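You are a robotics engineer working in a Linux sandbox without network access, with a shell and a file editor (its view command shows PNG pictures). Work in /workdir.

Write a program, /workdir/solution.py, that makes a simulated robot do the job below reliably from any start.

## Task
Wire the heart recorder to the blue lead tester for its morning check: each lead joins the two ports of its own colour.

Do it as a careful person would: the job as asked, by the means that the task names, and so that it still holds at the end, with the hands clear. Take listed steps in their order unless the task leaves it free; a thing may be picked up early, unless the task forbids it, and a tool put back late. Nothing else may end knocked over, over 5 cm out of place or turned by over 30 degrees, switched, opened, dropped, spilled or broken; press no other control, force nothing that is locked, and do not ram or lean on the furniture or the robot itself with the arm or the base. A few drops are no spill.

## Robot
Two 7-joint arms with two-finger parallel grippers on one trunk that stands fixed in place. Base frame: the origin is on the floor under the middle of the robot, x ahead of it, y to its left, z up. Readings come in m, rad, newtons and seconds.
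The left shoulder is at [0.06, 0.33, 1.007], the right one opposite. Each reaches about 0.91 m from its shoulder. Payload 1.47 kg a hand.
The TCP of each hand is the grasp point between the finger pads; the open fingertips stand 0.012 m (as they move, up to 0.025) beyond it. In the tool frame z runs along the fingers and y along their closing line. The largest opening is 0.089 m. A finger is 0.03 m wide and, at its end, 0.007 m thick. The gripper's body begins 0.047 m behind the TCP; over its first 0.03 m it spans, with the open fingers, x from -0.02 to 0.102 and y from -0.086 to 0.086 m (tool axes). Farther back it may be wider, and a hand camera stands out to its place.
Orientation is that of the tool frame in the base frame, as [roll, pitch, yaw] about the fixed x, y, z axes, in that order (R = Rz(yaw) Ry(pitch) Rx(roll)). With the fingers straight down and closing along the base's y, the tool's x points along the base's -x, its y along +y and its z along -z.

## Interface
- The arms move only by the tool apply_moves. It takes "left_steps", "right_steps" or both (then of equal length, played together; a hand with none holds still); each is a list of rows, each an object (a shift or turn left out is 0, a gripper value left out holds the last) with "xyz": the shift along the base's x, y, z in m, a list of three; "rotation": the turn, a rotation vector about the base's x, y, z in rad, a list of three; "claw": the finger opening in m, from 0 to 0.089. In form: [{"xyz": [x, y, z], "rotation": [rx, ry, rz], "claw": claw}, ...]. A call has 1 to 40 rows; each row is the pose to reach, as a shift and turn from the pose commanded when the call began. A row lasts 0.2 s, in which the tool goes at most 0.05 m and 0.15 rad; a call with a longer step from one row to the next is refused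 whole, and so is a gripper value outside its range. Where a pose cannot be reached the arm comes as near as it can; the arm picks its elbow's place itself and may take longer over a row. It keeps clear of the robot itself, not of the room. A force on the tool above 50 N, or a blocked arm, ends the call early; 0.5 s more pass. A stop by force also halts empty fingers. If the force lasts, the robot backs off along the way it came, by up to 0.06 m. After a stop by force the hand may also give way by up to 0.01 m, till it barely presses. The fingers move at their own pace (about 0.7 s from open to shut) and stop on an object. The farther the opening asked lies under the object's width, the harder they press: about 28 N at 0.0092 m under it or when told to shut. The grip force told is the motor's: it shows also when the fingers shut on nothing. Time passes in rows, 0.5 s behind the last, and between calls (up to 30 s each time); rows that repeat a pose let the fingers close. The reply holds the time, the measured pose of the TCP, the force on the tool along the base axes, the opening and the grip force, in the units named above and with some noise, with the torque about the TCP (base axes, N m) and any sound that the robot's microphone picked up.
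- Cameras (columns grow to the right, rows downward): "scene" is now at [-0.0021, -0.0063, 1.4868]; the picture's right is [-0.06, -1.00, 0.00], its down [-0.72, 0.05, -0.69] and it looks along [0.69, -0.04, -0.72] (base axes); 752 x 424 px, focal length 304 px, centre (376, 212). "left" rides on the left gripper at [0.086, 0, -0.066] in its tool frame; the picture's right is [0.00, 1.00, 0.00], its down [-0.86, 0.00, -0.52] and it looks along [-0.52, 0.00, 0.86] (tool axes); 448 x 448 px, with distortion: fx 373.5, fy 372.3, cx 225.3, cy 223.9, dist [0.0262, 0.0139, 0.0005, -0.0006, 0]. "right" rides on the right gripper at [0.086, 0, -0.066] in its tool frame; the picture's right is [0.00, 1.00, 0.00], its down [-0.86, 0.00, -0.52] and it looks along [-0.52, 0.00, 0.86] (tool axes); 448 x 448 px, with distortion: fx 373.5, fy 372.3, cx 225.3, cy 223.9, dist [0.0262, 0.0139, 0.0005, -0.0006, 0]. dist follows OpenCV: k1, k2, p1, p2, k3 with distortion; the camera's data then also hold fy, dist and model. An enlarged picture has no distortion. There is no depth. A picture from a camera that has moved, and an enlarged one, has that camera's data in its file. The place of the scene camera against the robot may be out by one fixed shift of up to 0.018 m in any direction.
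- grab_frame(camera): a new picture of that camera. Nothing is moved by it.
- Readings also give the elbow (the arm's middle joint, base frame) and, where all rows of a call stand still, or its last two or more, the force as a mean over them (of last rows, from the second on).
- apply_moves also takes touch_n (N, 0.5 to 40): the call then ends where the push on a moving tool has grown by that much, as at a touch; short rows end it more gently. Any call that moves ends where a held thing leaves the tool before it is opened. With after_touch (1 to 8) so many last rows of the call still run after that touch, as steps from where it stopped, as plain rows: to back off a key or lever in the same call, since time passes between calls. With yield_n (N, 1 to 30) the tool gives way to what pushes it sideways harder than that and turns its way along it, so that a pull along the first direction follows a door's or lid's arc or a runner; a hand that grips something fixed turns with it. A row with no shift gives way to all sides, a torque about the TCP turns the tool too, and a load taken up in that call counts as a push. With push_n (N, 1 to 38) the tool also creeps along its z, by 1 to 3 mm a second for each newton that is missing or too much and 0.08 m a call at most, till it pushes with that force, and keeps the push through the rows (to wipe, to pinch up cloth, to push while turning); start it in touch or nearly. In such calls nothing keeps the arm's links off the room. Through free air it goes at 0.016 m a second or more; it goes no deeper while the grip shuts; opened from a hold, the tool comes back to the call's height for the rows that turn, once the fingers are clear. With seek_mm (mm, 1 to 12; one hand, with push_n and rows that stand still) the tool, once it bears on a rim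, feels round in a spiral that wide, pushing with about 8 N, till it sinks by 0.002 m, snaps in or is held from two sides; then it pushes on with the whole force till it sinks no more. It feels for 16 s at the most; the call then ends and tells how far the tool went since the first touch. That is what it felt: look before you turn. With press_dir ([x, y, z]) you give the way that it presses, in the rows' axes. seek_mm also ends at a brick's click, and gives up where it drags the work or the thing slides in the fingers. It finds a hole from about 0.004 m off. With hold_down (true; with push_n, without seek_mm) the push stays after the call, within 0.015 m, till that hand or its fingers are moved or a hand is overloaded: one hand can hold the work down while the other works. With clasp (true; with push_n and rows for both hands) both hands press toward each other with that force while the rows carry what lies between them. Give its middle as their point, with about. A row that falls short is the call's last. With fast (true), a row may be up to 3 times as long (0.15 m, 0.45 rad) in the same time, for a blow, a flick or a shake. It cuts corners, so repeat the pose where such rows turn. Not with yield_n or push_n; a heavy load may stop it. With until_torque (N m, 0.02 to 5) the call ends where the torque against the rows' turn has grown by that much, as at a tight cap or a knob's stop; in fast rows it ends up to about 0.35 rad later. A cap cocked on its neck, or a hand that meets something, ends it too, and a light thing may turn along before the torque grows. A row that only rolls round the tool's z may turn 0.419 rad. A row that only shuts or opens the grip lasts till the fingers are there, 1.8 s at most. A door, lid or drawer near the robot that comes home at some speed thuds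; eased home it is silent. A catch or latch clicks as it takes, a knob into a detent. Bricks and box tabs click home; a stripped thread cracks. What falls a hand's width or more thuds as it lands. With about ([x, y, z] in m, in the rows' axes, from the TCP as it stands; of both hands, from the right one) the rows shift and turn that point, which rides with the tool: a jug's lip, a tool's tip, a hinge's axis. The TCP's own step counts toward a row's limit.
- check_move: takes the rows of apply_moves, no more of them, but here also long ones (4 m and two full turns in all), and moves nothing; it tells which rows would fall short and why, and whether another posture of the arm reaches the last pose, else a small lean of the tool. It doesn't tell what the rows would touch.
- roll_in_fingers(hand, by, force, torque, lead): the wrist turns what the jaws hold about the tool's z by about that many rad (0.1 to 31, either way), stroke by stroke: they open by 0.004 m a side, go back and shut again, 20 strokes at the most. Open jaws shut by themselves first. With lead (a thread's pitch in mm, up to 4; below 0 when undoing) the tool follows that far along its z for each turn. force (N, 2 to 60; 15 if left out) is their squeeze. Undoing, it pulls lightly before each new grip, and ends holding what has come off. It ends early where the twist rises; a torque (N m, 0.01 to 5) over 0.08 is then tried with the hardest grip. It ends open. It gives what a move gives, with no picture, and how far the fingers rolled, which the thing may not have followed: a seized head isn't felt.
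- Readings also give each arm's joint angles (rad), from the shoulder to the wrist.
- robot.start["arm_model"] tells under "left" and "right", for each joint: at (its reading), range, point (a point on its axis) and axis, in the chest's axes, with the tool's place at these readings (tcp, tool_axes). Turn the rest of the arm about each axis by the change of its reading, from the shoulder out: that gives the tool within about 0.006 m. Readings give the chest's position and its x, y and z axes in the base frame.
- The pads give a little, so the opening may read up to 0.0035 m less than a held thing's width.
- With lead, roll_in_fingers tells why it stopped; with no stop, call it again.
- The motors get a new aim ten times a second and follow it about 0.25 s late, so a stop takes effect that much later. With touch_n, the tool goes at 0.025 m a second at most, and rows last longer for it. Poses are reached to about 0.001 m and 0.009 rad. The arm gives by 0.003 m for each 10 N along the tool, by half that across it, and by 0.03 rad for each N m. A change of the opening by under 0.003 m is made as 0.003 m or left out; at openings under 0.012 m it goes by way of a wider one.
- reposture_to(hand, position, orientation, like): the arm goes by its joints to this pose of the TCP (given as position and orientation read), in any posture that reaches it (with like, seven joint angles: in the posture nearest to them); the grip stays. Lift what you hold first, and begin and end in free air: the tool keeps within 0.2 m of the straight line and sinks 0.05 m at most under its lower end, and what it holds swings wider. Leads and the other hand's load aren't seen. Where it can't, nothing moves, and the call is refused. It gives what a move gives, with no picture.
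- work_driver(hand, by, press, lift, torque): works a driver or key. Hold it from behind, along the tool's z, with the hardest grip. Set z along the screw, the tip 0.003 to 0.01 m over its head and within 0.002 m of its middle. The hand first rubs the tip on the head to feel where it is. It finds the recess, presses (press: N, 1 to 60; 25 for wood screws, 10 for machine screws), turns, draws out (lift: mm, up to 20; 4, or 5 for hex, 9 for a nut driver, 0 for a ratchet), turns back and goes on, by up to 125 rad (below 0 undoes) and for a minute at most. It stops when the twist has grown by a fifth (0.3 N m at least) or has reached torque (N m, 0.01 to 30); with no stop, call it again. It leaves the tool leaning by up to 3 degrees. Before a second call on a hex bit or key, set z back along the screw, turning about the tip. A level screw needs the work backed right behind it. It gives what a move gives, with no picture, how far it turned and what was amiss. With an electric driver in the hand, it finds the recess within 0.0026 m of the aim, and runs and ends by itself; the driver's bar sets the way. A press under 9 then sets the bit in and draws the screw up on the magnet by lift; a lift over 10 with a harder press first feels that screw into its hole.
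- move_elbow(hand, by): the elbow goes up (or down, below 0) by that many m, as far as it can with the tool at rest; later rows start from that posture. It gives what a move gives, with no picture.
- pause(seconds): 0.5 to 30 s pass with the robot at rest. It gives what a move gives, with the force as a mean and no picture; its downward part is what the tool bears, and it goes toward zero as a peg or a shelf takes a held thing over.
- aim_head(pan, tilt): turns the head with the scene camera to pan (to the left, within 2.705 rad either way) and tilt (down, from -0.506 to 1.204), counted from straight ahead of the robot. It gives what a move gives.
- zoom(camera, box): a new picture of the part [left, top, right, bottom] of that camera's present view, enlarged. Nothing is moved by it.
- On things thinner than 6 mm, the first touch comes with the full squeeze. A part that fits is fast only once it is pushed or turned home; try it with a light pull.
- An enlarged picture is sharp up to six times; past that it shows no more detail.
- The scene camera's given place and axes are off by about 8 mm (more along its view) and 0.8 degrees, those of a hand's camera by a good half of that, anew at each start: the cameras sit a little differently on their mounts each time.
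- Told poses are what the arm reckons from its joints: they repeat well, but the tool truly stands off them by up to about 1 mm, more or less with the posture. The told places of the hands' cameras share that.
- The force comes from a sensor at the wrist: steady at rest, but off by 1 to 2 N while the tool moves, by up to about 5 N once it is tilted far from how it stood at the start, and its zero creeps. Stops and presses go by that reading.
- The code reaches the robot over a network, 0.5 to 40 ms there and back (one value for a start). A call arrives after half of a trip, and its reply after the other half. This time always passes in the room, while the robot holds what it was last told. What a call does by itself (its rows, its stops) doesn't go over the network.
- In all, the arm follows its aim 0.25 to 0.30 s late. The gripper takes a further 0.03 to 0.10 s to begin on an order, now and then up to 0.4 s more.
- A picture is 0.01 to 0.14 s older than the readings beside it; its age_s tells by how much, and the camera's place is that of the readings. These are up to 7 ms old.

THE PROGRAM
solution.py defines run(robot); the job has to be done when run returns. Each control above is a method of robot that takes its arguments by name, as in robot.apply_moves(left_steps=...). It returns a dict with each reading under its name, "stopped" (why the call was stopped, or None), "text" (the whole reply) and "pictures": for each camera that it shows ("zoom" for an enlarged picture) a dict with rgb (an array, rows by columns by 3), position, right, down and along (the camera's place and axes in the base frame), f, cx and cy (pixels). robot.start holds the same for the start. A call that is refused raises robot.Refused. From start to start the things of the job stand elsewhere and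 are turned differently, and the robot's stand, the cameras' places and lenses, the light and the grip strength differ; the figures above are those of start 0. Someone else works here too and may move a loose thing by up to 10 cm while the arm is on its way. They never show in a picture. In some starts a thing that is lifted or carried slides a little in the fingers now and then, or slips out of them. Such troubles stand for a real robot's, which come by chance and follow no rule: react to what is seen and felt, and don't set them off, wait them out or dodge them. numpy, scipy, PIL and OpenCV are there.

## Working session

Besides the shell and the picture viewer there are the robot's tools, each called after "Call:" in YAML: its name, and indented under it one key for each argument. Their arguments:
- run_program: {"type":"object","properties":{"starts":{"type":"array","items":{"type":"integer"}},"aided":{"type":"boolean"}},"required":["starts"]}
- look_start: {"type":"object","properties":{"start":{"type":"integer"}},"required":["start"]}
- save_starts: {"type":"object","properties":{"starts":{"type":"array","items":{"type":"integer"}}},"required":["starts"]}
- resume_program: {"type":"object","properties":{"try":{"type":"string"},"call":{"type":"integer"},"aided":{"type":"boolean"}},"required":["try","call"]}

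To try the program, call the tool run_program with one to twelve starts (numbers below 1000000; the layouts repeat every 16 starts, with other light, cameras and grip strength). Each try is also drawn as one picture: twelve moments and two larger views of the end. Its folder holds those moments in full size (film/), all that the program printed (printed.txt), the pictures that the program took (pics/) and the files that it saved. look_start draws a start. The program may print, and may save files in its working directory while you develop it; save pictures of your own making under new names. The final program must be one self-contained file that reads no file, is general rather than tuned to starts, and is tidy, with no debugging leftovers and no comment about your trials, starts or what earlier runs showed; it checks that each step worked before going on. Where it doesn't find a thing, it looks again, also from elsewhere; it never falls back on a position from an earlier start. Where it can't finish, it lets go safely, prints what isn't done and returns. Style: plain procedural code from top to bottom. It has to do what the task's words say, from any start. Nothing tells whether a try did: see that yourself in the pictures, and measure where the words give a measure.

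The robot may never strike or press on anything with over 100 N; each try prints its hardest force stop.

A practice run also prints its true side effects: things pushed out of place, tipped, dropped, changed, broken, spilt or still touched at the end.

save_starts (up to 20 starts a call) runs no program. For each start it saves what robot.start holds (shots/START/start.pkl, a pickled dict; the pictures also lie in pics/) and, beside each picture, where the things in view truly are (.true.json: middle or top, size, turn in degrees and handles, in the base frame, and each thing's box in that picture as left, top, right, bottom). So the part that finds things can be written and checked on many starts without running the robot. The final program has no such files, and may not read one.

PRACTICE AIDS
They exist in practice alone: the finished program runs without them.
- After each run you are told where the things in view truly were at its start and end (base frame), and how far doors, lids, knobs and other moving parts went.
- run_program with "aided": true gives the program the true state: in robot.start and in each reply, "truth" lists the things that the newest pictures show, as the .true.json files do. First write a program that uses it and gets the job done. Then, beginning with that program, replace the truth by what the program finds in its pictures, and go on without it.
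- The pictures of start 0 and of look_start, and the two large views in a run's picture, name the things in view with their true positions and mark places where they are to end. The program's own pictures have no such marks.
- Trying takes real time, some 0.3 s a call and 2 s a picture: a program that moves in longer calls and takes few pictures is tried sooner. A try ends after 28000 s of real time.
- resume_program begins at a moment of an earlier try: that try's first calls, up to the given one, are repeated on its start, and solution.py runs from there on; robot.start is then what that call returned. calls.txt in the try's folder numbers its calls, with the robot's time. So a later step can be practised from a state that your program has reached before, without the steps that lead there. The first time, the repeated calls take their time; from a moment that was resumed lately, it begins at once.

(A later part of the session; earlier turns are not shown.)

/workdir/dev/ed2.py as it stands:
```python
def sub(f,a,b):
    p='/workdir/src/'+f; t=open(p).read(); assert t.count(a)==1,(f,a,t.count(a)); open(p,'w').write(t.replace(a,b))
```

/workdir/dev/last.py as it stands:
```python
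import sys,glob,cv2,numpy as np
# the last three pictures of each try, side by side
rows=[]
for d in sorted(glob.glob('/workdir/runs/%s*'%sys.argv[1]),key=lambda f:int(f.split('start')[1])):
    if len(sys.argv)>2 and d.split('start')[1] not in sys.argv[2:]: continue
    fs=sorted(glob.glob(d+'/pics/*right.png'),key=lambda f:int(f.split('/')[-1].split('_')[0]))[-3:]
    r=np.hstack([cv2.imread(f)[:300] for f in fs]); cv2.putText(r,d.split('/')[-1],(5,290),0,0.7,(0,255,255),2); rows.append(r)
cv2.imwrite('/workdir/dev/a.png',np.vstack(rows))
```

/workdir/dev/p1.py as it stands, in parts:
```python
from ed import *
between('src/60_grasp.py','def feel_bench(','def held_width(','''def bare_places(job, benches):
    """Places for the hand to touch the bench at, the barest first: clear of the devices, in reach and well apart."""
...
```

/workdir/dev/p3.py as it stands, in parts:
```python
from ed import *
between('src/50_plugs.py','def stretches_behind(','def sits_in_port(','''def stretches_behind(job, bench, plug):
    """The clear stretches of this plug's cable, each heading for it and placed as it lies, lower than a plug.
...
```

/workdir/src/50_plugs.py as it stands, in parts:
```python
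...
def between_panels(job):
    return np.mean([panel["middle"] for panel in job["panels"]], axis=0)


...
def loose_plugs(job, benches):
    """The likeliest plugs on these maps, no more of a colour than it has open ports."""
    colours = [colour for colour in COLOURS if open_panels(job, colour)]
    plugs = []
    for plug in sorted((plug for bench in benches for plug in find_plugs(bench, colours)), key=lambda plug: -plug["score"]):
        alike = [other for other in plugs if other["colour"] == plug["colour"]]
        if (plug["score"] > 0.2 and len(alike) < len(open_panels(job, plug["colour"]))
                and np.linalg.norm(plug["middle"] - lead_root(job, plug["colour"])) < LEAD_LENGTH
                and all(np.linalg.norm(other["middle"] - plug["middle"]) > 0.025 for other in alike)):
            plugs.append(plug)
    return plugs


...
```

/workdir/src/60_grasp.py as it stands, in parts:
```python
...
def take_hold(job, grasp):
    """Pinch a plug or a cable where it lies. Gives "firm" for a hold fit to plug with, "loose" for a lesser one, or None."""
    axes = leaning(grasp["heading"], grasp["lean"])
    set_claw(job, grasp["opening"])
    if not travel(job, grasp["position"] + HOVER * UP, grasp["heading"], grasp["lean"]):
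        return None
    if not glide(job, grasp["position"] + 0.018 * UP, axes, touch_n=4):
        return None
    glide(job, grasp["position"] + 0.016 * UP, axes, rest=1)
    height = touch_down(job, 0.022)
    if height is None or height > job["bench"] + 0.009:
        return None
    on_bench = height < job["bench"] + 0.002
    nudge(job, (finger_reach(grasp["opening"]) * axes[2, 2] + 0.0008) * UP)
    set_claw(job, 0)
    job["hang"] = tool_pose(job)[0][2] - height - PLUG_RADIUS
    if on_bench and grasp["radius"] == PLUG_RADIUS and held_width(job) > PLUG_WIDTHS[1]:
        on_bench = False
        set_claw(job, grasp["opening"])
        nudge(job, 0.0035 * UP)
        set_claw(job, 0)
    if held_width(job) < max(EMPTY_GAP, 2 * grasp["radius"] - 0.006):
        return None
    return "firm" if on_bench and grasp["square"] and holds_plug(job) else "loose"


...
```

View /workdir/dev/a.png

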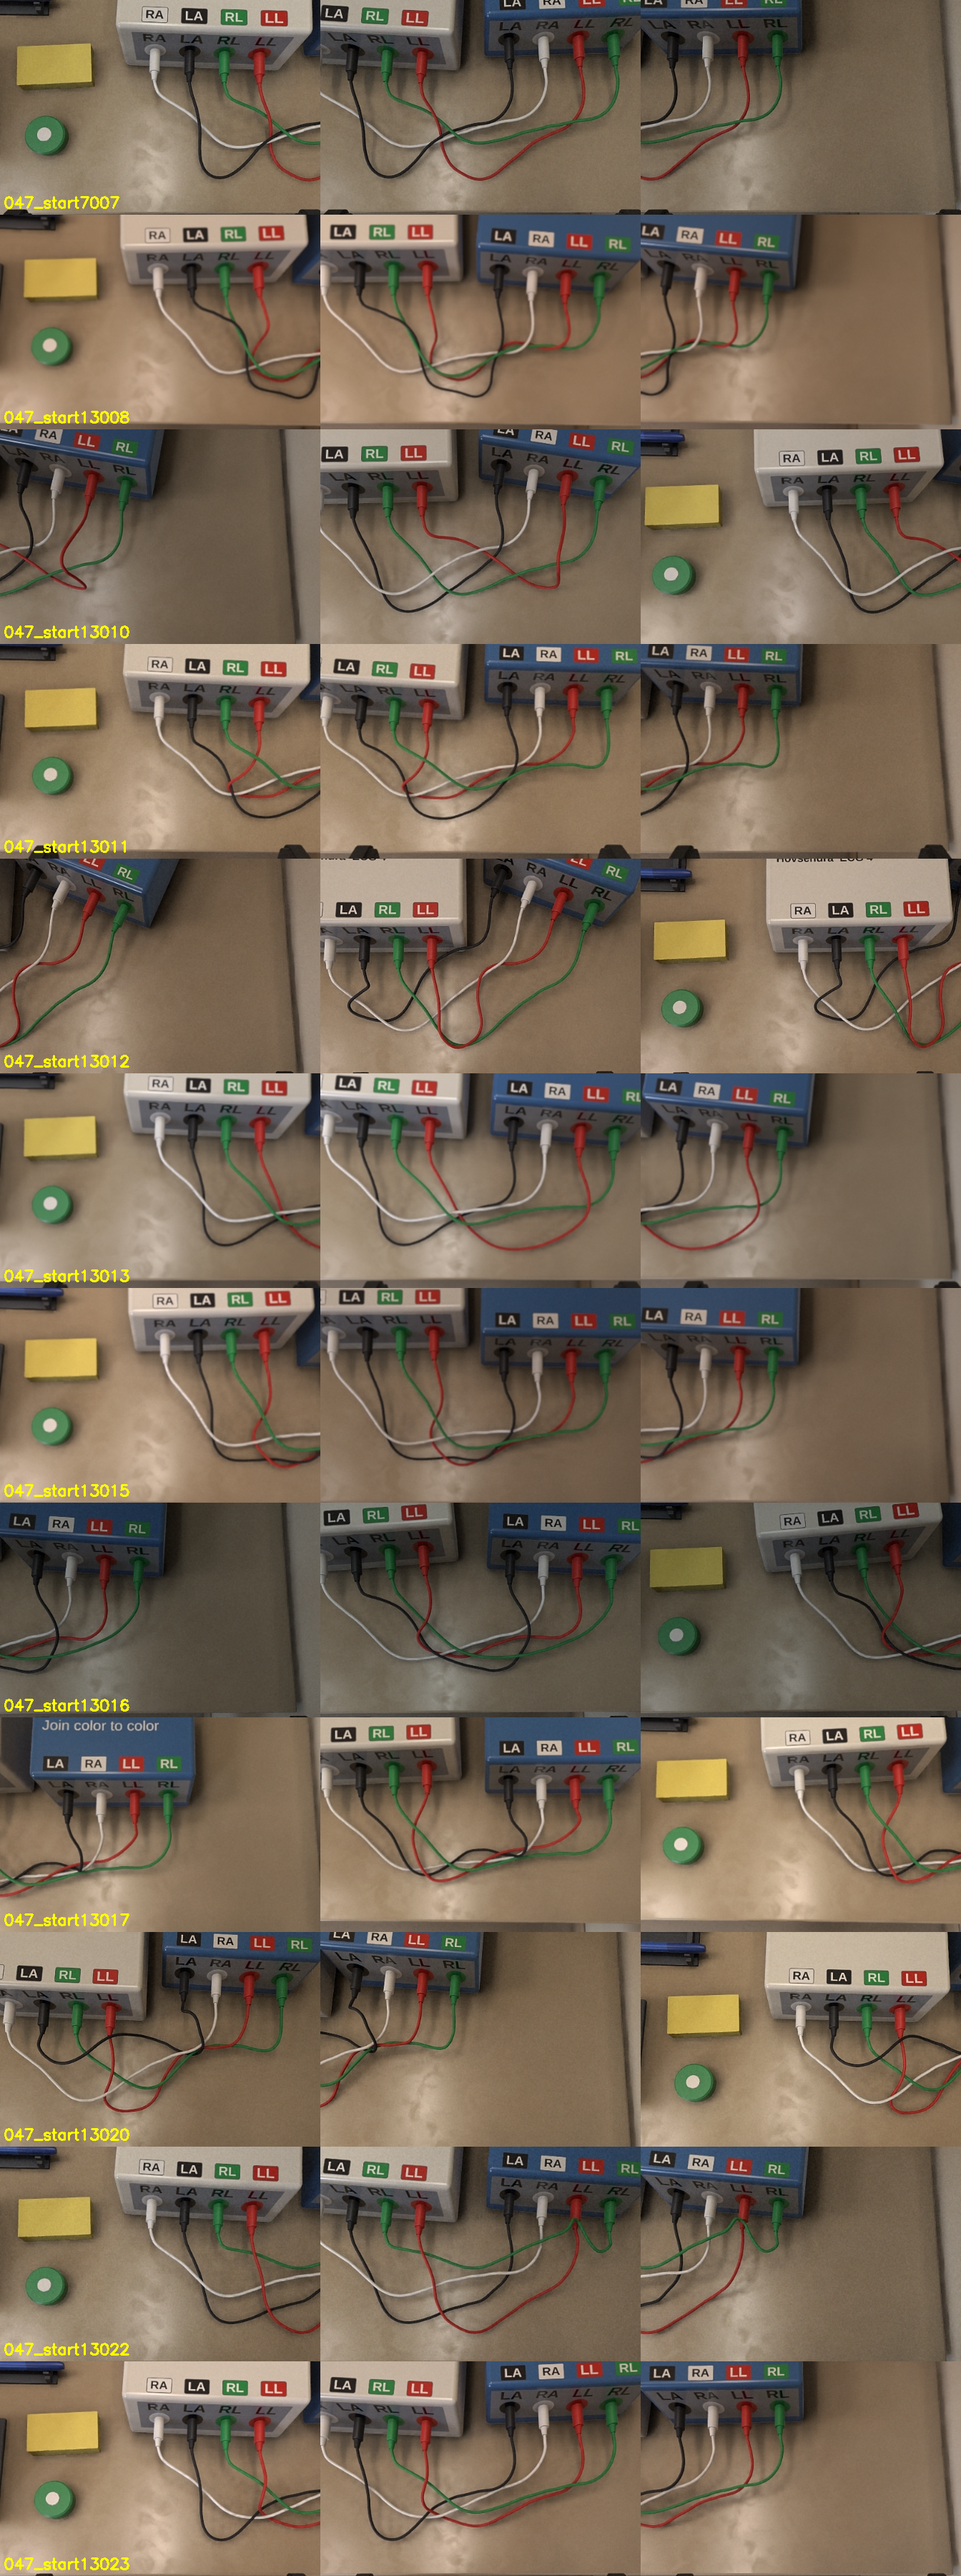

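```bash
cd /workdir/runs && grep -h 'state\|TRACK' 047_start13012/log.txt | cut -c1-330; echo; grep -h 'shake_off' 047*/log.txt | cut -c1-200; echo; sed -n '/put_down #74/,/shake_off/p' 047_start13008/log.txt | cut -c1-260; cd ../dev; cat > i4.py <<'EOF'
import glob,re,numpy as np
for f in sorted(glob.glob('/workdir/runs/04[01367]*/log.txt')+glob.glob('/workdir/runs/038*/log.txt')):
    L=open(f).read().split('\n'); st=[l for l in L if l.startswith('  state')]
    if len(st)<2: continue
    mid=np.mean([eval(p) for p in re.findall(r'middle:(\[[^\]]*\])',st[1])],0); seen=set()
    for i,l in enumerate(L):
        if l.startswith('= loose_plugs'):
            for c,m,s in re.findall(r'colour:(\w+), middle:(\[[^\]]*\]), heading:[-\d.]+, score:([\d.]+)',l):
                d=np.array(eval(m))-mid
                if (d[1]>0.27 or d[1]<-0.33 or d[0]>0.06) and (c,round(d[0],2),round(d[1],2)) not in seen: seen.add((c,round(d[0],2),round(d[1],2))); print(f.split('/')[3],c,d[:2].round(3),s[:4])
EOF
python3 i4.py
```

```text
  state [-0.9644, -0.4076, -1.5217, 1.3957, 3.6325, 5.7617] 0.7362 [{score:0.9458, middle:[0.6822, 0.005, 0.7782], heading:0.0074, name:recorder}, {score:0.9528, middle:[0.7516, -0.204, 0.7782], heading:-0.4220, name:tester}]
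  state [-0.9771, -1.1562, -6.3576, 1.3957, 3.6325, 5.7617] 0.7411 [{score:0.9458, middle:[0.6822, 0.005, 0.7831], heading:0.0074, name:recorder}, {score:0.9528, middle:[0.7516, -0.204, 0.7831], heading:-0.4220, name:tester}]

  shake_off #65 [2.03, 0.42, -1.71, 2.38, -0.42, 0.55, 1.48] [2.0, 0.55, -1.68, 2.39, -0.18, 0.52, 1.31] |  ho-0.010 dj0.23 F[0.6, 0.5, 0.0] |  ho0.125 dj0.10 F[1.5, 1.2, 0.1]
  shake_off #606 [0.37, 0.2, -0.34, 2.03, 0.87, 1.13, -2.05] [0.39, 0.2, -0.36, 2.02, 0.87, 1.14, -2.06] |  ho-0.004 dj0.28 F[-1.8, -0.6, -1.5] |  ho-0.032 dj-1.00 F[-3.5, -0.3, -2.7]
  shake_off #644 [1.27, 0.22, -0.8, 2.29, -0.01, 0.01, 0.26] [1.24, 0.22, -0.77, 2.29, -0.02, 0.01, 0.27] |  ho0.083 dj0.27 F[-1.3, -0.5, -1.8] |  ho0.044 dj0.03 F[-2.1, 0.4, -2.2]
  shake_off #679 [1.56, 0.4, -1.07, 2.2, -0.06, 0.14, 0.63] [1.52, 0.38, -1.04, 2.19, -0.14, 0.14, 0.68] |  ho0.098 dj0.37 F[-1.5, -1.0, -1.8] |  ho0.096 dj0.07 F[-1.3, -0.3, -2.2]
  shake_off #716 [1.61, 0.4, -1.11, 2.21, -0.06, 0.14, 0.64] [1.59, 0.38, -1.1, 2.22, -0.14, 0.14, 0.7] |  ho0.101 dj0.39 F[-1.2, -0.7, -1.7] |  ho0.099 dj0.07 F[-1.1, 0.7, -2.4]
  shake_off #756 [2.75, 0.18, -2.27, 2.63, 0.06, -0.06, 0.16] [2.68, 0.2, -2.13, 2.62, 0.39, -0.05, -0.1] |  ho-0.047 dj1.46 F[-1.1, -0.5, -1.7] |  ho0.017 dj0.38 F[-2.2, 1.0, -1.9]
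  shake_off #79 [1.84, 0.53, -1.74, 2.5, -0.04, 0.28, 0.96] [1.86, 0.5, -1.77, 2.49, -0.14, 0.29, 1.04] |  ho0.100 dj0.04 F[-0.3, 0.1, 1.2] |  ho0.191 dj0.03 F[-0.7, -0.1, 1.7]
  shake_off #397 [-0.17, 0.43, 0.56, 1.82, 0.62, 0.83, -1.67] [-0.18, 0.43, 0.57, 1.82, 0.62, 0.83, -1.67] |  ho0.122 dj0.54 F[0.4, 0.5, 0.0] |  ho0.046 dj0.04 F[0.3, 2.4, -0.7]
  shake_off #165 [-0.61, 0.38, 0.98, 2.16, 0.18, 0.14, -0.71] [-0.58, 0.37, 0.96, 2.16, 0.27, 0.15, -0.78] |  ho0.158 dj0.77 F[0.4, -0.6, 0.5] |  ho0.095 dj0.04 F[-1.1, 0.2, -1.1]
  shake_off #79 [1.0, 0.39, -1.23, 2.27, -0.03, 0.13, 0.63] [0.98, 0.38, -1.22, 2.27, -0.1, 0.13, 0.68] |  ho0.158 dj0.46 F[0.0, -0.2, 0.0] |  ho0.203 dj0.03 F[-0.9, -0.7, -0.3]
  shake_off #127 [1.61, 0.51, -1.61, 2.38, -0.18, 0.38, 1.16] [1.61, 0.45, -1.62, 2.37, -0.31, 0.4, 1.26] |  ho0.184 dj0.47 F[0.0, -0.1, 0.4] |  ho0.257 dj0.09 F[-0.7, 0.0, -0.5]
  shake_off #96 [1.02, 0.33, -0.25, 2.07, -0.0, 0.06, 0.13] [1.02, 0.33, -0.25, 2.07, -0.05, 0.06, 0.18] |  ho0.145 dj0.05 F[0.3, 0.1, 0.0] |  ho0.096 dj0.08 F[1.1, -0.2, -0.5]
  shake_off #720 [0.92, 0.67, -0.56, 1.42, -0.33, 1.37, 1.98] [0.9, 0.66, -0.54, 1.42, -0.34, 1.37, 1.98] |  ho0.029 dj0.11 F[0.6, 0.3, -0.8] |  ho0.116 dj0.03 F[0.8, 0.4, -0.2]
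  shake_off #760 [1.74, 0.41, -1.37, 2.21, -0.42, 0.62, 1.52] [1.74, 0.4, -1.36, 2.2, -0.44, 0.62, 1.53] |  ho0.044 dj0.43 F[0.4, 0.0, -0.6] |  ho0.094 dj0.14 F[0.5, 0.0, -0.2]

    > put_down #743 t=1490.1
      = touch_down None
      > let_go #746 t=1496.3
        !! detour #750 [0.5092, -0.1961, 0.9314] [0.5092, -0.1161, 0.9314]
        rise F0 [-1.6, 0.9, -2.5] |  ho-0.033 dj0.95 F[-1.7, 0.7, -2.7] |  ho-0.022 dj0.67 F[-1.8, 0.7, -2.1]
      < let_go None
    < put_down None
  < draw_along None
  !! #754 ROOM -0.047 apply_moves [2.61, -0.25, -2.09, 1.98, -0.25, 1.05, 0.33]
  !! #755 ROOM -0.047 apply_moves [2.61, -0.25, -2.09, 1.98, -0.25, 1.05, 0.32]
  shake_off #756 [2.75, 0.18, -2.27, 2.63, 0.06, -0.06, 0.16] [2.68, 0.2, -2.13, 2.62, 0.39, -0.05, -0.1] |  ho-0.047 dj1.46 F[-1.1, -0.5, -1.7] |  ho0.017 dj0.38 F[-2.2, 1.0, -1.9]
038_start63 green [-0.101 -0.338] 0.60
038_start84 white [-0.181  0.298] 0.21
040_start100 white [-0.182  0.297] 0.74
040_start49 black [-0.175  0.302] 0.31
040_start49 black [-0.164  0.283] 0.66
040_start50 green [-0.042 -0.332] 0.67
040_start79 green [-0.101 -0.338] 0.68
041_start116 white [-0.181  0.296] 0.72
043_start10005 red [-0.065 -0.334] 0.60
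047_start13010 green [-0.041 -0.33 ] 0.66
047_start13012 white [-0.183  0.297] 0.77
047_start13020 black [-0.01   0.394] 0.23
047_start13023 green [-0.102 -0.337] 0.63
047_start7007 green [-0.1   -0.338] 0.67
```

```bash
cd /workdir && cp -r src src_v10 && cat > /tmp/e.py <<'EOF'
import sys; sys.path.insert(0,'/workdir/dev')
from ed2 import sub
sub('50_plugs.py','''    """The likeliest plugs on these maps, no more of a colour than it has open ports."""
''','''    """The likeliest plugs on these maps, no more of a colour than it has open ports.

    Far to the side, among the other things on the bench, only a clear one counts.
    """
''')
sub('50_plugs.py','''        if (plug["score"] > 0.2 and len(alike)''','''        least = 0.2 if abs(plug["middle"] - between_panels(job))[1] < 0.34 else 0.45
        if (plug["score"] > least and len(alike)''')
sub('60_grasp.py','''    on_bench = height < job["bench"] + 0.002
''','''    on_bench = height < job["bench"] + (0.003 if grasp["clutter"] < 0.5 else 0.002)
''')
EOF
python3 /tmp/e.py && ./build.sh
```

```text
1580 solution.py
```

Call:
run_program:
  starts: [14000,14001,14006,14009,14010,14012,14013,14014,14021,14032,14027,14036]

```text
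start 14000: the program ran to its end; ended at 1353 s after 717 calls; force stops 0; side effects: none; picture: runs/048_start14000/film.png
truly, at the start (base frame, m): green lead middle [0.546, -0.152, 0.742]; green plug middle [0.564, 0.042, 0.746], turned -119.0 degrees; green plug middle [0.529, -0.347, 0.746], turned 0.0 degrees; white lead middle [0.585, -0.051, 0.743]; white plug middle [0.576, 0.14, 0.746], turned -2.0 degrees; white plug middle [0.581, -0.242, 0.746], turned -10.0 degrees; red lead middle [0.638, -0.152, 0.743]; red plug middle [0.624, 0.041, 0.746], turned -4.0 degrees; red plug middle [0.654, -0.345, 0.746], turned 76.0 degrees; black lead middle [0.642, -0.077, 0.743]; black plug middle [0.637, 0.119, 0.746], turned 14.0 degrees; black plug middle [0.654, -0.272, 0.746], turned -23.0 degrees; round tape measure middle [0.6, 0.23, 0.749], turned -90.0 degrees; rounds card middle [0.645, 0.328, 0.797], turned 180.0 degrees; thick memo pad middle [0.695, 0.223, 0.748], turned -87.0 degrees; small ward tablet middle [0.645, 0.405, 0.802], turned 180.0 degrees
truly, at the end (base frame, m): green lead middle [0.599, -0.124, 0.759]; green plug middle [0.684, 0.007, 0.782], turned 90.0 degrees; green plug middle [0.672, -0.251, 0.782], turned 92.0 degrees; white lead middle [0.594, -0.041, 0.771]; white plug middle [0.682, 0.091, 0.782], turned 176.0 degrees; white plug middle [0.679, -0.167, 0.782], turned 90.0 degrees; red lead middle [0.581, -0.115, 0.77]; red plug middle [0.684, -0.035, 0.782], turned 86.0 degrees; red plug middle [0.676, -0.209, 0.782], turned 87.0 degrees; black lead middle [0.591, -0.026, 0.769]; black plug middle [0.683, 0.049, 0.782], turned -89.0 degrees; black plug middle [0.682, -0.125, 0.782], turned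 88.0 degrees; lead tester middle [0.759, -0.194, 0.783], turned -94.0 degrees; small ward tablet middle [0.645, 0.405, 0.802], turned 180.0 degrees
Done: each lead joins the two ports of its colour.

start 14001: the program ran to its end; ended at 1138 s after 585 calls; force stops 0; side effects: none; picture: runs/048_start14001/film.png
truly, at the start (base frame, m): green lead middle [0.558, -0.301, 0.742]; green plug middle [0.565, -0.108, 0.746], turned -2.0 degrees; green plug middle [0.563, -0.495, 0.746], turned 8.0 degrees; white lead middle [0.596, -0.225, 0.742]; white plug middle [0.584, -0.03, 0.746], turned 5.0 degrees; white plug middle [0.595, -0.418, 0.746], turned -3.0 degrees; red lead middle [0.641, -0.352, 0.742]; red plug middle [0.614, -0.157, 0.746], turned 14.0 degrees; red plug middle [0.667, -0.546, 0.746], turned 14.0 degrees; black lead middle [0.618, -0.113, 0.742]; black plug middle [0.544, 0.069, 0.746], turned 24.0 degrees; black plug middle [0.672, -0.301, 0.746], turned 24.0 degrees; round tape measure middle [0.6, 0.08, 0.749], turned -90.0 degrees; rounds card middle [0.645, 0.178, 0.797], turned 180.0 degrees; small ward tablet middle [0.645, 0.255, 0.802], turned 180.0 degrees; thick memo pad middle [0.695, 0.073, 0.748], turned -87.0 degrees
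truly, at the end (base frame, m): green lead middle [0.62, -0.278, 0.767]; green plug middle [0.706, -0.144, 0.782], turned -82.0 degrees; green plug middle [0.701, -0.405, 0.782], turned 91.0 degrees; white lead middle [0.625, -0.2, 0.767]; white plug middle [0.701, -0.061, 0.782], turned -76.0 degrees; white plug middle [0.708, -0.321, 0.782], turned 90.0 degrees; red lead middle [0.609, -0.271, 0.759]; red plug middle [0.708, -0.186, 0.782], turned 88.0 degrees; red plug middle [0.705, -0.363, 0.782], turned 91.0 degrees; black lead middle [0.61, -0.187, 0.76]; black plug middle [0.704, -0.102, 0.782], turned -43.0 degrees; black plug middle [0.711, -0.279, 0.782], turned 89.0 degrees; lead tester middle [0.788, -0.349, 0.783], turned -95.0 degrees; orange clipboard pen flap middle [0.588, 0.46, 0.793], turned to 90.0 degrees (shut 0.0, open 91.0)
truly, parts that move: orange clipboard pen flap turns from 0 (shut) to 91 (open) degrees: 90 at the start, 90 to 90 on the way, 90 at the end
Done: each lead joins the two ports of its colour.

start 14006: the program ran to its end; ended at 1278 s after 643 calls; force stops 0; side effects: none; picture: runs/048_start14006/film.png
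truly, at the start (base frame, m): green lead middle [0.534, -0.154, 0.742]; green plug middle [0.541, 0.042, 0.746], turned 4.0 degrees; green plug middle [0.527, -0.35, 0.746], turned 4.0 degrees; white lead middle [0.591, -0.043, 0.742]; white plug middle [0.61, 0.152, 0.746], turned 0.0 degrees; white plug middle [0.583, -0.239, 0.746], turned 2.0 degrees; red lead middle [0.612, -0.121, 0.742]; red plug middle [0.616, 0.077, 0.746], turned 0.0 degrees; red plug middle [0.581, -0.314, 0.746], turned -2.0 degrees; black lead middle [0.659, -0.07, 0.742]; black plug middle [0.664, 0.126, 0.746], turned 4.0 degrees; black plug middle [0.654, -0.266, 0.746], turned 5.0 degrees; round tape measure middle [0.6, 0.23, 0.749], turned -90.0 degrees; rounds card middle [0.645, 0.328, 0.797], turned 180.0 degrees
truly, at the end (base frame, m): green lead middle [0.597, -0.122, 0.766]; green plug middle [0.687, 0.008, 0.782], turned -87.0 degrees; green plug middle [0.671, -0.249, 0.782], turned -99.0 degrees; white lead middle [0.594, -0.043, 0.767]; white plug middle [0.687, 0.092, 0.782], turned -94.0 degrees; white plug middle [0.671, -0.165, 0.782], turned -99.0 degrees; red lead middle [0.586, -0.11, 0.76]; red plug middle [0.687, -0.034, 0.782], turned -89.0 degrees; red plug middle [0.671, -0.207, 0.782], turned 93.0 degrees; black lead middle [0.583, -0.032, 0.761]; black plug middle [0.687, 0.05, 0.782], turned -89.0 degrees; black plug middle [0.671, -0.123, 0.782], turned 95.0 degrees; lead tester middle [0.753, -0.186, 0.783], turned -90.0 degrees; small ward tablet middle [0.645, 0.405, 0.802], turned 180.0 degrees
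Done: each lead joins the two ports of its colour.

start 14009: the program ran to its end; ended at 1463 s after 729 calls; force stops 0; side effects: none; picture: runs/048_start14009/film.png
truly, at the start (base frame, m): green lead middle [0.606, -0.367, 0.742]; green plug middle [0.588, -0.172, 0.746], turned 11.0 degrees; green plug middle [0.624, -0.563, 0.746], turned 11.0 degrees; white lead middle [0.628, -0.238, 0.742]; white plug middle [0.626, -0.043, 0.746], turned 6.0 degrees; white plug middle [0.63, -0.435, 0.746], turned 6.0 degrees; red lead middle [0.707, -0.375, 0.755]; red plug middle [0.686, -0.19, 0.746], turned -162.0 degrees; red plug middle [0.689, -0.564, 0.746], turned -10.0 degrees; black lead middle [0.699, -0.292, 0.742]; black plug middle [0.701, -0.097, 0.746], turned 5.0 degrees; black plug middle [0.699, -0.487, 0.746], turned 6.0 degrees; round tape measure middle [0.65, 0.03, 0.749], turned -90.0 degrees; rounds card middle [0.695, 0.129, 0.797], turned -180.0 degrees; small ward tablet middle [0.695, 0.205, 0.802], turned -180.0 degrees; thick memo pad middle [0.745, 0.023, 0.748], turned -87.0 degrees
truly, at the end (base frame, m): green lead middle [0.649, -0.344, 0.773]; green plug middle [0.735, -0.211, 0.782], turned 95.0 degrees; green plug middle [0.718, -0.482, 0.782], turned -87.0 degrees; white lead middle [0.645, -0.267, 0.762]; white plug middle [0.73, -0.127, 0.782], turned -80.0 degrees; white plug middle [0.718, -0.398, 0.782], turned 92.0 degrees; red lead middle [0.647, -0.319, 0.765]; red plug middle [0.737, -0.252, 0.782], turned -87.0 degrees; red plug middle [0.718, -0.44, 0.782], turned -91.0 degrees; black lead middle [0.64, -0.259, 0.761]; black plug middle [0.732, -0.168, 0.782], turned -86.0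 degrees; black plug middle [0.718, -0.356, 0.782], turned -100.0 degrees; lead tester middle [0.8, -0.419, 0.783], turned -90.0 degrees; orange clipboard pen flap middle [0.637, 0.41, 0.793], turned to 90.0 degrees (shut 0.0, open 91.0)
truly, parts that move: orange clipboard pen flap turns from 0 (shut) to 91 (open) degrees: 90 at the start, 90 to 90 on the way, 90 at the end
Done: each lead joins the two ports of its colour.

start 14010: the program ran to its end; ended at 1183 s after 590 calls; force stops 0; side effects: none; picture: runs/048_start14010/film.png
truly, at the start (base frame, m): green lead middle [0.534, -0.2, 0.742]; green plug middle [0.527, -0.004, 0.746], turned 8.0 degrees; green plug middle [0.541, -0.396, 0.746], turned 8.0 degrees; white lead middle [0.583, -0.188, 0.742]; white plug middle [0.577, 0.008, 0.746], turned 8.0 degrees; white plug middle [0.59, -0.384, 0.746], turned 8.0 degrees; red lead middle [0.628, -0.261, 0.742]; red plug middle [0.611, -0.066, 0.746], turned 11.0 degrees; red plug middle [0.644, -0.456, 0.746], turned 11.0 degrees; black lead middle [0.671, -0.176, 0.742]; black plug middle [0.685, 0.02, 0.746], turned 2.0 degrees; black plug middle [0.657, -0.371, 0.746], turned 2.0 degrees; round tape measure middle [0.6, 0.13, 0.749], turned -90.0 degrees; rounds card middle [0.645, 0.228, 0.797], turned 180.0 degrees; thick memo pad middle [0.695, 0.123, 0.748], turned -87.0 degrees; small ward tablet middle [0.645, 0.305, 0.802], turned 180.0 degrees
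truly, at the end (base frame, m): green lead middle [0.634, -0.251, 0.768]; green plug middle [0.716, -0.106, 0.782], turned 79.0 degrees; green plug middle [0.706, -0.377, 0.782], turned 97.0 degrees; white lead middle [0.623, -0.17, 0.766]; white plug middle [0.705, -0.022, 0.782], turned -83.0 degrees; white plug middle [0.703, -0.293, 0.782], turned -94.0 degrees; red lead middle [0.619, -0.242, 0.76]; red plug middle [0.722, -0.147, 0.782], turned -81.0 degrees; red plug middle [0.705, -0.335, 0.782], turned -98.0 degrees; black lead middle [0.612, -0.158, 0.759]; black plug middle [0.71, -0.064, 0.782], turned -76.0 degrees; black plug middle [0.701, -0.251, 0.782], turned 96.0 degrees; lead tester middle [0.786, -0.31, 0.783], turned -87.0 degrees; orange clipboard pen flap middle [0.588, 0.51, 0.793], turned to 90.0 degrees (shut 0.0, open 91.0)
truly, parts that move: orange clipboard pen flap turns from 0 (shut) to 91 (open) degrees: 90 at the start, 90 to 90 on the way, 90 at the end
Done: each lead joins the two ports of its colour.

start 14012: the program ran to its end; ended at 1041 s after 555 calls; force stops 0; side effects: none; picture: runs/048_start14012/film.png
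truly, at the start (base frame, m): green lead middle [0.571, -0.2, 0.744]; green plug middle [0.542, -0.013, 0.749], turned -34.0 degrees; green plug middle [0.59, -0.392, 0.746], turned 45.0 degrees; white lead middle [0.553, -0.09, 0.743]; white plug middle [0.552, 0.105, 0.746], turned 21.0 degrees; white plug middle [0.563, -0.286, 0.746], turned 7.0 degrees; red lead middle [0.625, -0.074, 0.742]; red plug middle [0.624, 0.122, 0.746], turned 6.0 degrees; red plug middle [0.626, -0.27, 0.746], turned 6.0 degrees; black lead middle [0.658, -0.078, 0.742]; black plug middle [0.658, 0.118, 0.746], turned 5.0 degrees; black plug middle [0.658, -0.274, 0.746], turned 6.0 degrees; round tape measure middle [0.6, 0.23, 0.749], turned -90.0 degrees
truly, at the end (base frame, m): green lead middle [0.622, -0.134, 0.764]; green plug middle [0.68, 0.006, 0.782], turned -86.0 degrees; white lead middle [0.623, -0.053, 0.765]; white plug middle [0.681, 0.09, 0.782], turned -87.0 degrees; red lead middle [0.615, -0.112, 0.763]; red plug middle [0.679, -0.036, 0.782], turned -87.0 degrees; black lead middle [0.608, -0.047, 0.758]; black plug middle [0.68, 0.048, 0.782], turned -85.0 degrees; round tape measure middle [0.6, 0.23, 0.749], turned -90.0 degrees; thick memo pad middle [0.695, 0.223, 0.748], turned -87.0 degrees; rounds card middle [0.645, 0.328, 0.797], turned 180.0 degrees; heart recorder middle [0.812, 0.025, 0.783], turned -91.0 degrees; desk file holder middle [0.645, 0.37, 0.76], turned -90.0 degrees; small ward tablet middle [0.645, 0.405, 0.802], turned 180.0 degrees; chart marker middle [0.791, 0.295, 0.758], turned -90.0 degrees
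Done: each lead joins the two ports of its colour.

start 14013: the program ran to its end; ended at 1166 s after 586 calls; force stops 0; side effects: none; picture: runs/048_start14013/film.png
truly, at the start (base frame, m): green lead middle [0.523, -0.066, 0.742]; green plug middle [0.523, 0.13, 0.746], turned 6.0 degrees; green plug middle [0.524, -0.262, 0.746], turned 6.0 degrees; white lead middle [0.575, -0.115, 0.742]; white plug middle [0.564, 0.081, 0.746], turned 3.0 degrees; white plug middle [0.59, -0.311, 0.746], turned 10.0 degrees; red lead middle [0.639, -0.148, 0.743]; red plug middle [0.635, 0.048, 0.746], turned 5.0 degrees; red plug middle [0.64, -0.343, 0.746], turned 5.0 degrees; black lead middle [0.61, -0.031, 0.742]; black plug middle [0.561, 0.159, 0.746], turned 21.0 degrees; black plug middle [0.654, -0.222, 0.746], turned 119.0 degrees; round tape measure middle [0.6, 0.23, 0.749], turned -90.0 degrees; rounds card middle [0.645, 0.328, 0.797], turned 180.0 degrees; thick memo pad middle [0.695, 0.223, 0.748], turned -87.0 degrees; small ward tablet middle [0.645, 0.405, 0.802], turned 180.0 degrees
truly, at the end (base frame, m): green lead middle [0.609, -0.155, 0.766]; green plug middle [0.695, -0.01, 0.782], turned -78.0 degrees; green plug middle [0.68, -0.284, 0.782], turned -96.0 degrees; white lead middle [0.604, -0.077, 0.765]; white plug middle [0.683, 0.073, 0.782], turned -82.0 degrees; white plug middle [0.678, -0.2, 0.782], turned -98.0 degrees; red lead middle [0.598, -0.173, 0.763]; red plug middle [0.701, -0.052, 0.782], turned -82.0 degrees; red plug middle [0.679, -0.242, 0.782], turned -89.0 degrees; black lead middle [0.594, -0.062, 0.759]; black plug middle [0.689, 0.032, 0.782], turned 94.0 degrees; black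 plug middle [0.676, -0.158, 0.782], turned 96.0 degrees; lead tester middle [0.76, -0.219, 0.783], turned -88.0 degrees; small ward tablet middle [0.645, 0.405, 0.802], turned 180.0 degrees
Done: each lead joins the two ports of its colour.

start 14014: the program ran to its end; ended at 1321 s after 673 calls; force stops 0; side effects: none; picture: runs/048_start14014/film.png
truly, at the start (base frame, m): green lead middle [0.527, -0.082, 0.742]; green plug middle [0.53, 0.114, 0.746], turned 5.0 degrees; green plug middle [0.523, -0.278, 0.746], turned 5.0 degrees; white lead middle [0.579, -0.13, 0.743]; white plug middle [0.58, 0.064, 0.746], turned -2.0 degrees; white plug middle [0.583, -0.325, 0.746], turned 152.0 degrees; red lead middle [0.598, -0.041, 0.742]; red plug middle [0.58, 0.154, 0.746], turned 9.0 degrees; red plug middle [0.612, -0.236, 0.746], turned 7.0 degrees; black lead middle [0.658, -0.072, 0.742]; black plug middle [0.667, 0.124, 0.746], turned 3.0 degrees; black plug middle [0.65, -0.268, 0.746], turned 3.0 degrees; round tape measure middle [0.6, 0.23, 0.749], turned -90.0 degrees; lead tester middle [0.776, -0.215, 0.782], turned -95.0 degrees; rounds card middle [0.645, 0.328, 0.797], turned 180.0 degrees
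truly, at the end (base frame, m): green lead middle [0.648, -0.142, 0.776]; green plug middle [0.686, 0.008, 0.782], turned -91.0 degrees; green plug middle [0.689, -0.264, 0.782], turned 88.0 degrees; white lead middle [0.619, -0.05, 0.761]; white plug middle [0.692, 0.091, 0.782], turned -90.0 degrees; white plug middle [0.699, -0.18, 0.782], turned 88.0 degrees; red lead middle [0.593, -0.119, 0.759]; red plug middle [0.684, -0.034, 0.782], turned 52.0 degrees; red plug middle [0.694, -0.222, 0.782], turned 85.0 degrees; black lead middle [0.607, -0.037, 0.758]; black plug middle [0.689, 0.05, 0.782], turned -92.0 degrees; black plug middle [0.704, -0.139, 0.782], turned 87.0 degrees; lead tester middle [0.778, -0.211, 0.783], turned -97.0 degrees; small ward tablet middle [0.645, 0.405, 0.802], turned 180.0 degrees
Done: each lead joins the two ports of its colour.

start 14021: the program ran to its end; ended at 1103 s after 603 calls; force stops 0; side effects: none; picture: runs/048_start14021/film.png
truly, at the start (base frame, m): green lead middle [0.546, -0.093, 0.742]; green plug middle [0.553, 0.102, 0.746], turned 4.0 degrees; green plug middle [0.539, -0.289, 0.746], turned 4.0 degrees; white lead middle [0.578, -0.06, 0.742]; white plug middle [0.583, 0.136, 0.746], turned 4.0 degrees; white plug middle [0.573, -0.256, 0.746], turned 4.0 degrees; red lead middle [0.651, -0.21, 0.742]; red plug middle [0.614, -0.015, 0.746], turned 21.0 degrees; red plug middle [0.729, -0.39, 0.746], turned 22.0 degrees; black lead middle [0.637, -0.08, 0.743]; black plug middle [0.623, 0.117, 0.746], turned 7.0 degrees; black plug middle [0.636, -0.275, 0.746], turned 4.0 degrees; round tape measure middle [0.6, 0.23, 0.749], turned -90.0 degrees; rounds card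 middle [0.645, 0.328, 0.797], turned 180.0 degrees; thick memo pad middle [0.695, 0.223, 0.748], turned -87.0 degrees; small ward tablet middle [0.645, 0.405, 0.802], turned 180.0 degrees
truly, at the end (base frame, m): green lead middle [0.604, -0.133, 0.762]; green plug middle [0.688, 0.003, 0.782], turned 24.0 degrees; green plug middle [0.673, -0.269, 0.782], turned 147.0 degrees; white lead middle [0.611, -0.051, 0.761]; white plug middle [0.692, 0.087, 0.782], turned -85.0 degrees; white plug middle [0.681, -0.185, 0.782], turned 91.0 degrees; red lead middle [0.586, -0.146, 0.761]; red plug middle [0.686, -0.039, 0.782], turned -92.0 degrees; red plug middle [0.677, -0.227, 0.782], turned 94.0 degrees; black lead middle [0.594, -0.045, 0.761]; black plug middle [0.69, 0.045, 0.782], turned -90.0 degrees; black plug middle [0.686, -0.144, 0.782], turned 87.0 degrees; lead tester middle [0.761, -0.214, 0.783], turned -96.0 degrees; small ward tablet middle [0.645, 0.405, 0.802], turned 180.0 degrees
Done: each lead joins the two ports of its colour.

start 14032: the program ran to its end; ended at 1778 s after 905 calls; force stops 0; side effects: none; picture: runs/048_start14032/film.png
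truly, at the start (base frame, m): green lead middle [0.546, -0.152, 0.742]; green plug middle [0.564, 0.042, 0.746], turned -119.0 degrees; green plug middle [0.529, -0.347, 0.746], turned 0.0 degrees; white lead middle [0.585, -0.051, 0.743]; white plug middle [0.576, 0.14, 0.746], turned -2.0 degrees; white plug middle [0.581, -0.242, 0.746], turned -10.0 degrees; red lead middle [0.638, -0.152, 0.743]; red plug middle [0.624, 0.041, 0.746], turned -4.0 degrees; red plug middle [0.654, -0.345, 0.746], turned 76.0 degrees; black lead middle [0.642, -0.077, 0.743]; black plug middle [0.637, 0.119, 0.746], turned 14.0 degrees; black plug middle [0.654, -0.272, 0.746], turned -23.0 degrees; round tape measure middle [0.6, 0.23, 0.749], turned -90.0 degrees; lead tester middle [0.759, -0.194, 0.782], turned -94.0 degrees
truly, at the end (base frame, m): green lead middle [0.601, -0.114, 0.77]; green plug middle [0.688, 0.008, 0.782], turned -87.0 degrees; green plug middle [0.672, -0.25, 0.782], turned -101.0 degrees; white lead middle [0.6, -0.044, 0.762]; white plug middle [0.686, 0.091, 0.782], turned -83.0 degrees; white plug middle [0.678, -0.166, 0.782], turned 91.0 degrees; red lead middle [0.596, -0.115, 0.757]; red plug middle [0.689, -0.034, 0.782], turned -54.0 degrees; red plug middle [0.675, -0.208, 0.782], turned -97.0 degrees; black lead middle [0.608, -0.046, 0.764]; black plug middle [0.687, 0.049, 0.782], turned 93.0 degrees; black plug middle [0.682, -0.125, 0.782], turned -98.0 degrees; lead tester middle [0.759, -0.194, 0.783], turned -95.0 degrees; small ward tablet middle [0.645, 0.405, 0.802], turned 180.0 degrees
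Done: each lead joins the two ports of its colour.

start 14027: the program ran to its end; ended at 1044 s after 509 calls; force stops 0; side effects: none; picture: runs/048_start14027/film.png
truly, at the start (base frame, m): green lead middle [0.542, -0.287, 0.742]; green plug middle [0.537, -0.092, 0.746], turned 7.0 degrees; green plug middle [0.547, -0.483, 0.746], turned 7.0 degrees; white lead middle [0.583, -0.284, 0.742]; white plug middle [0.576, -0.089, 0.746], turned 8.0 degrees; white plug middle [0.589, -0.48, 0.746], turned 8.0 degrees; red lead middle [0.641, -0.296, 0.743]; red plug middle [0.642, -0.104, 0.746], turned 6.0 degrees; red plug middle [0.636, -0.491, 0.746], turned 15.0 degrees; black lead middle [0.655, -0.215, 0.743]; black plug middle [0.644, -0.022, 0.746], turned 11.0 degrees; black plug middle [0.659, -0.408, 0.746], turned -12.0 degrees; rounds card middle [0.645, 0.178, 0.797], turned 180.0 degrees; round tape measure middle [0.6, 0.08, 0.749], turned -90.0 degrees; small ward tablet middle [0.645, 0.255, 0.802], turned 180.0 degrees; desk file holder middle [0.645, 0.22, 0.76], turned -90.0 degrees
truly, at the end (base frame, m): green lead middle [0.63, -0.284, 0.763]; green plug middle [0.721, -0.162, 0.782], turned -78.0 degrees; green plug middle [0.714, -0.413, 0.782], turned -111.0 degrees; white lead middle [0.635, -0.206, 0.764]; white plug middle [0.709, -0.079, 0.782], turned -79.0 degrees; white plug middle [0.735, -0.331, 0.782], turned -108.0 degrees; red lead middle [0.646, -0.274, 0.76]; red plug middle [0.726, -0.204, 0.782], turned -79.0 degrees; red plug middle [0.724, -0.372, 0.782], turned -114.0 degrees; black lead middle [0.641, -0.205, 0.76]; black plug middle [0.715, -0.121, 0.782], turned -80.0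 degrees; black plug middle [0.745, -0.291, 0.782], turned 77.0 degrees; lead tester middle [0.809, -0.372, 0.783], turned -104.0 degrees; orange clipboard pen flap middle [0.588, 0.46, 0.793], turned to 90.0 degrees (shut 0.0, open 91.0)
truly, parts that move: orange clipboard pen flap turns from 0 (shut) to 91 (open) degrees: 90 at the start, 90 to 90 on the way, 90 at the end
Done: each lead joins the two ports of its colour.

start 14036: the program ran to its end; ended at 1348 s after 704 calls; force stops 0; side effects: none; picture: runs/048_start14036/film.png
truly, at the start (base frame, m): green lead middle [0.561, -0.173, 0.742]; green plug middle [0.55, 0.023, 0.746], turned 9.0 degrees; green plug middle [0.572, -0.369, 0.746], turned 10.0 degrees; white lead middle [0.565, 0.006, 0.742]; white plug middle [0.534, 0.2, 0.746], turned 12.0 degrees; white plug middle [0.582, -0.189, 0.746], turned 13.0 degrees; red lead middle [0.656, -0.163, 0.743]; red plug middle [0.629, 0.031, 0.746], turned 12.0 degrees; red plug middle [0.663, -0.357, 0.746], turned 14.0 degrees; black lead middle [0.619, -0.027, 0.743]; black plug middle [0.59, 0.159, 0.746], turned 16.0 degrees; black plug middle [0.634, -0.216, 0.746], turned -5.0 degrees; round tape measure middle [0.6, 0.23, 0.749], turned -90.0 degrees; rounds card middle [0.645, 0.328, 0.797], turned 180.0 degrees; thick memo pad middle [0.695, 0.223, 0.748], turned -87.0 degrees; small ward tablet middle [0.645, 0.405, 0.802], turned 180.0 degrees
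truly, at the end (base frame, m): green lead middle [0.604, -0.133, 0.76]; green plug middle [0.67, -0.016, 0.782], turned -86.0 degrees; white lead middle [0.63, -0.062, 0.756]; white plug middle [0.669, 0.068, 0.782], turned 87.0 degrees; red lead middle [0.62, -0.122, 0.76]; red plug middle [0.67, -0.057, 0.782], turned -87.0 degrees; black lead middle [0.634, -0.04, 0.756]; black plug middle [0.669, 0.027, 0.782], turned 96.0 degrees; black plug middle [0.766, -0.142, 0.782], turned -115.0 degrees; round tape measure middle [0.6, 0.23, 0.749], turned -90.0 degrees; thick memo pad middle [0.695, 0.223, 0.748], turned -87.0 degrees; rounds card middle [0.645, 0.328, 0.797], turned 180.0 degrees; heart recorder middle [0.802, 0.007, 0.783], turned -90.0 degrees; desk file holder middle [0.645, 0.37, 0.76], turned -90.0 degrees; small ward tablet middle [0.645, 0.405, 0.802], turned 180.0 degrees; chart marker middle [0.791, 0.295, 0.758], turned -90.0 degrees
Done: each lead joins the two ports of its colour.
```

```bash
cd /workdir; ls; cat build.sh; wc -l src/*.py solution.py; cd dev; python3 last.py 048 | tail -20
```

```text
__pycache__
build.sh
dev
final_v1.py
pics
runs
shots
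solution.py
src
src_v1
src_v10
src_v2
src_v3
src_v4
src_v5
src_v6
src_v7
src_v8
src_v9
start0
#!/bin/sh
cd /workdir; if [ "$1" = final ]; then cat src/*.py > solution.py; else cat src/*.py dev/tail.py > solution.py; fi
python3 -m py_compile solution.py && wc -l solution.py
    91 src/10_head.py
   264 src/20_motion.py
    77 src/30_camera.py
   138 src/40_panels.py
   248 src/50_plugs.py
   269 src/60_grasp.py
   206 src/70_insert.py
   160 src/80_run.py
  1580 solution.py
  3033 total
```

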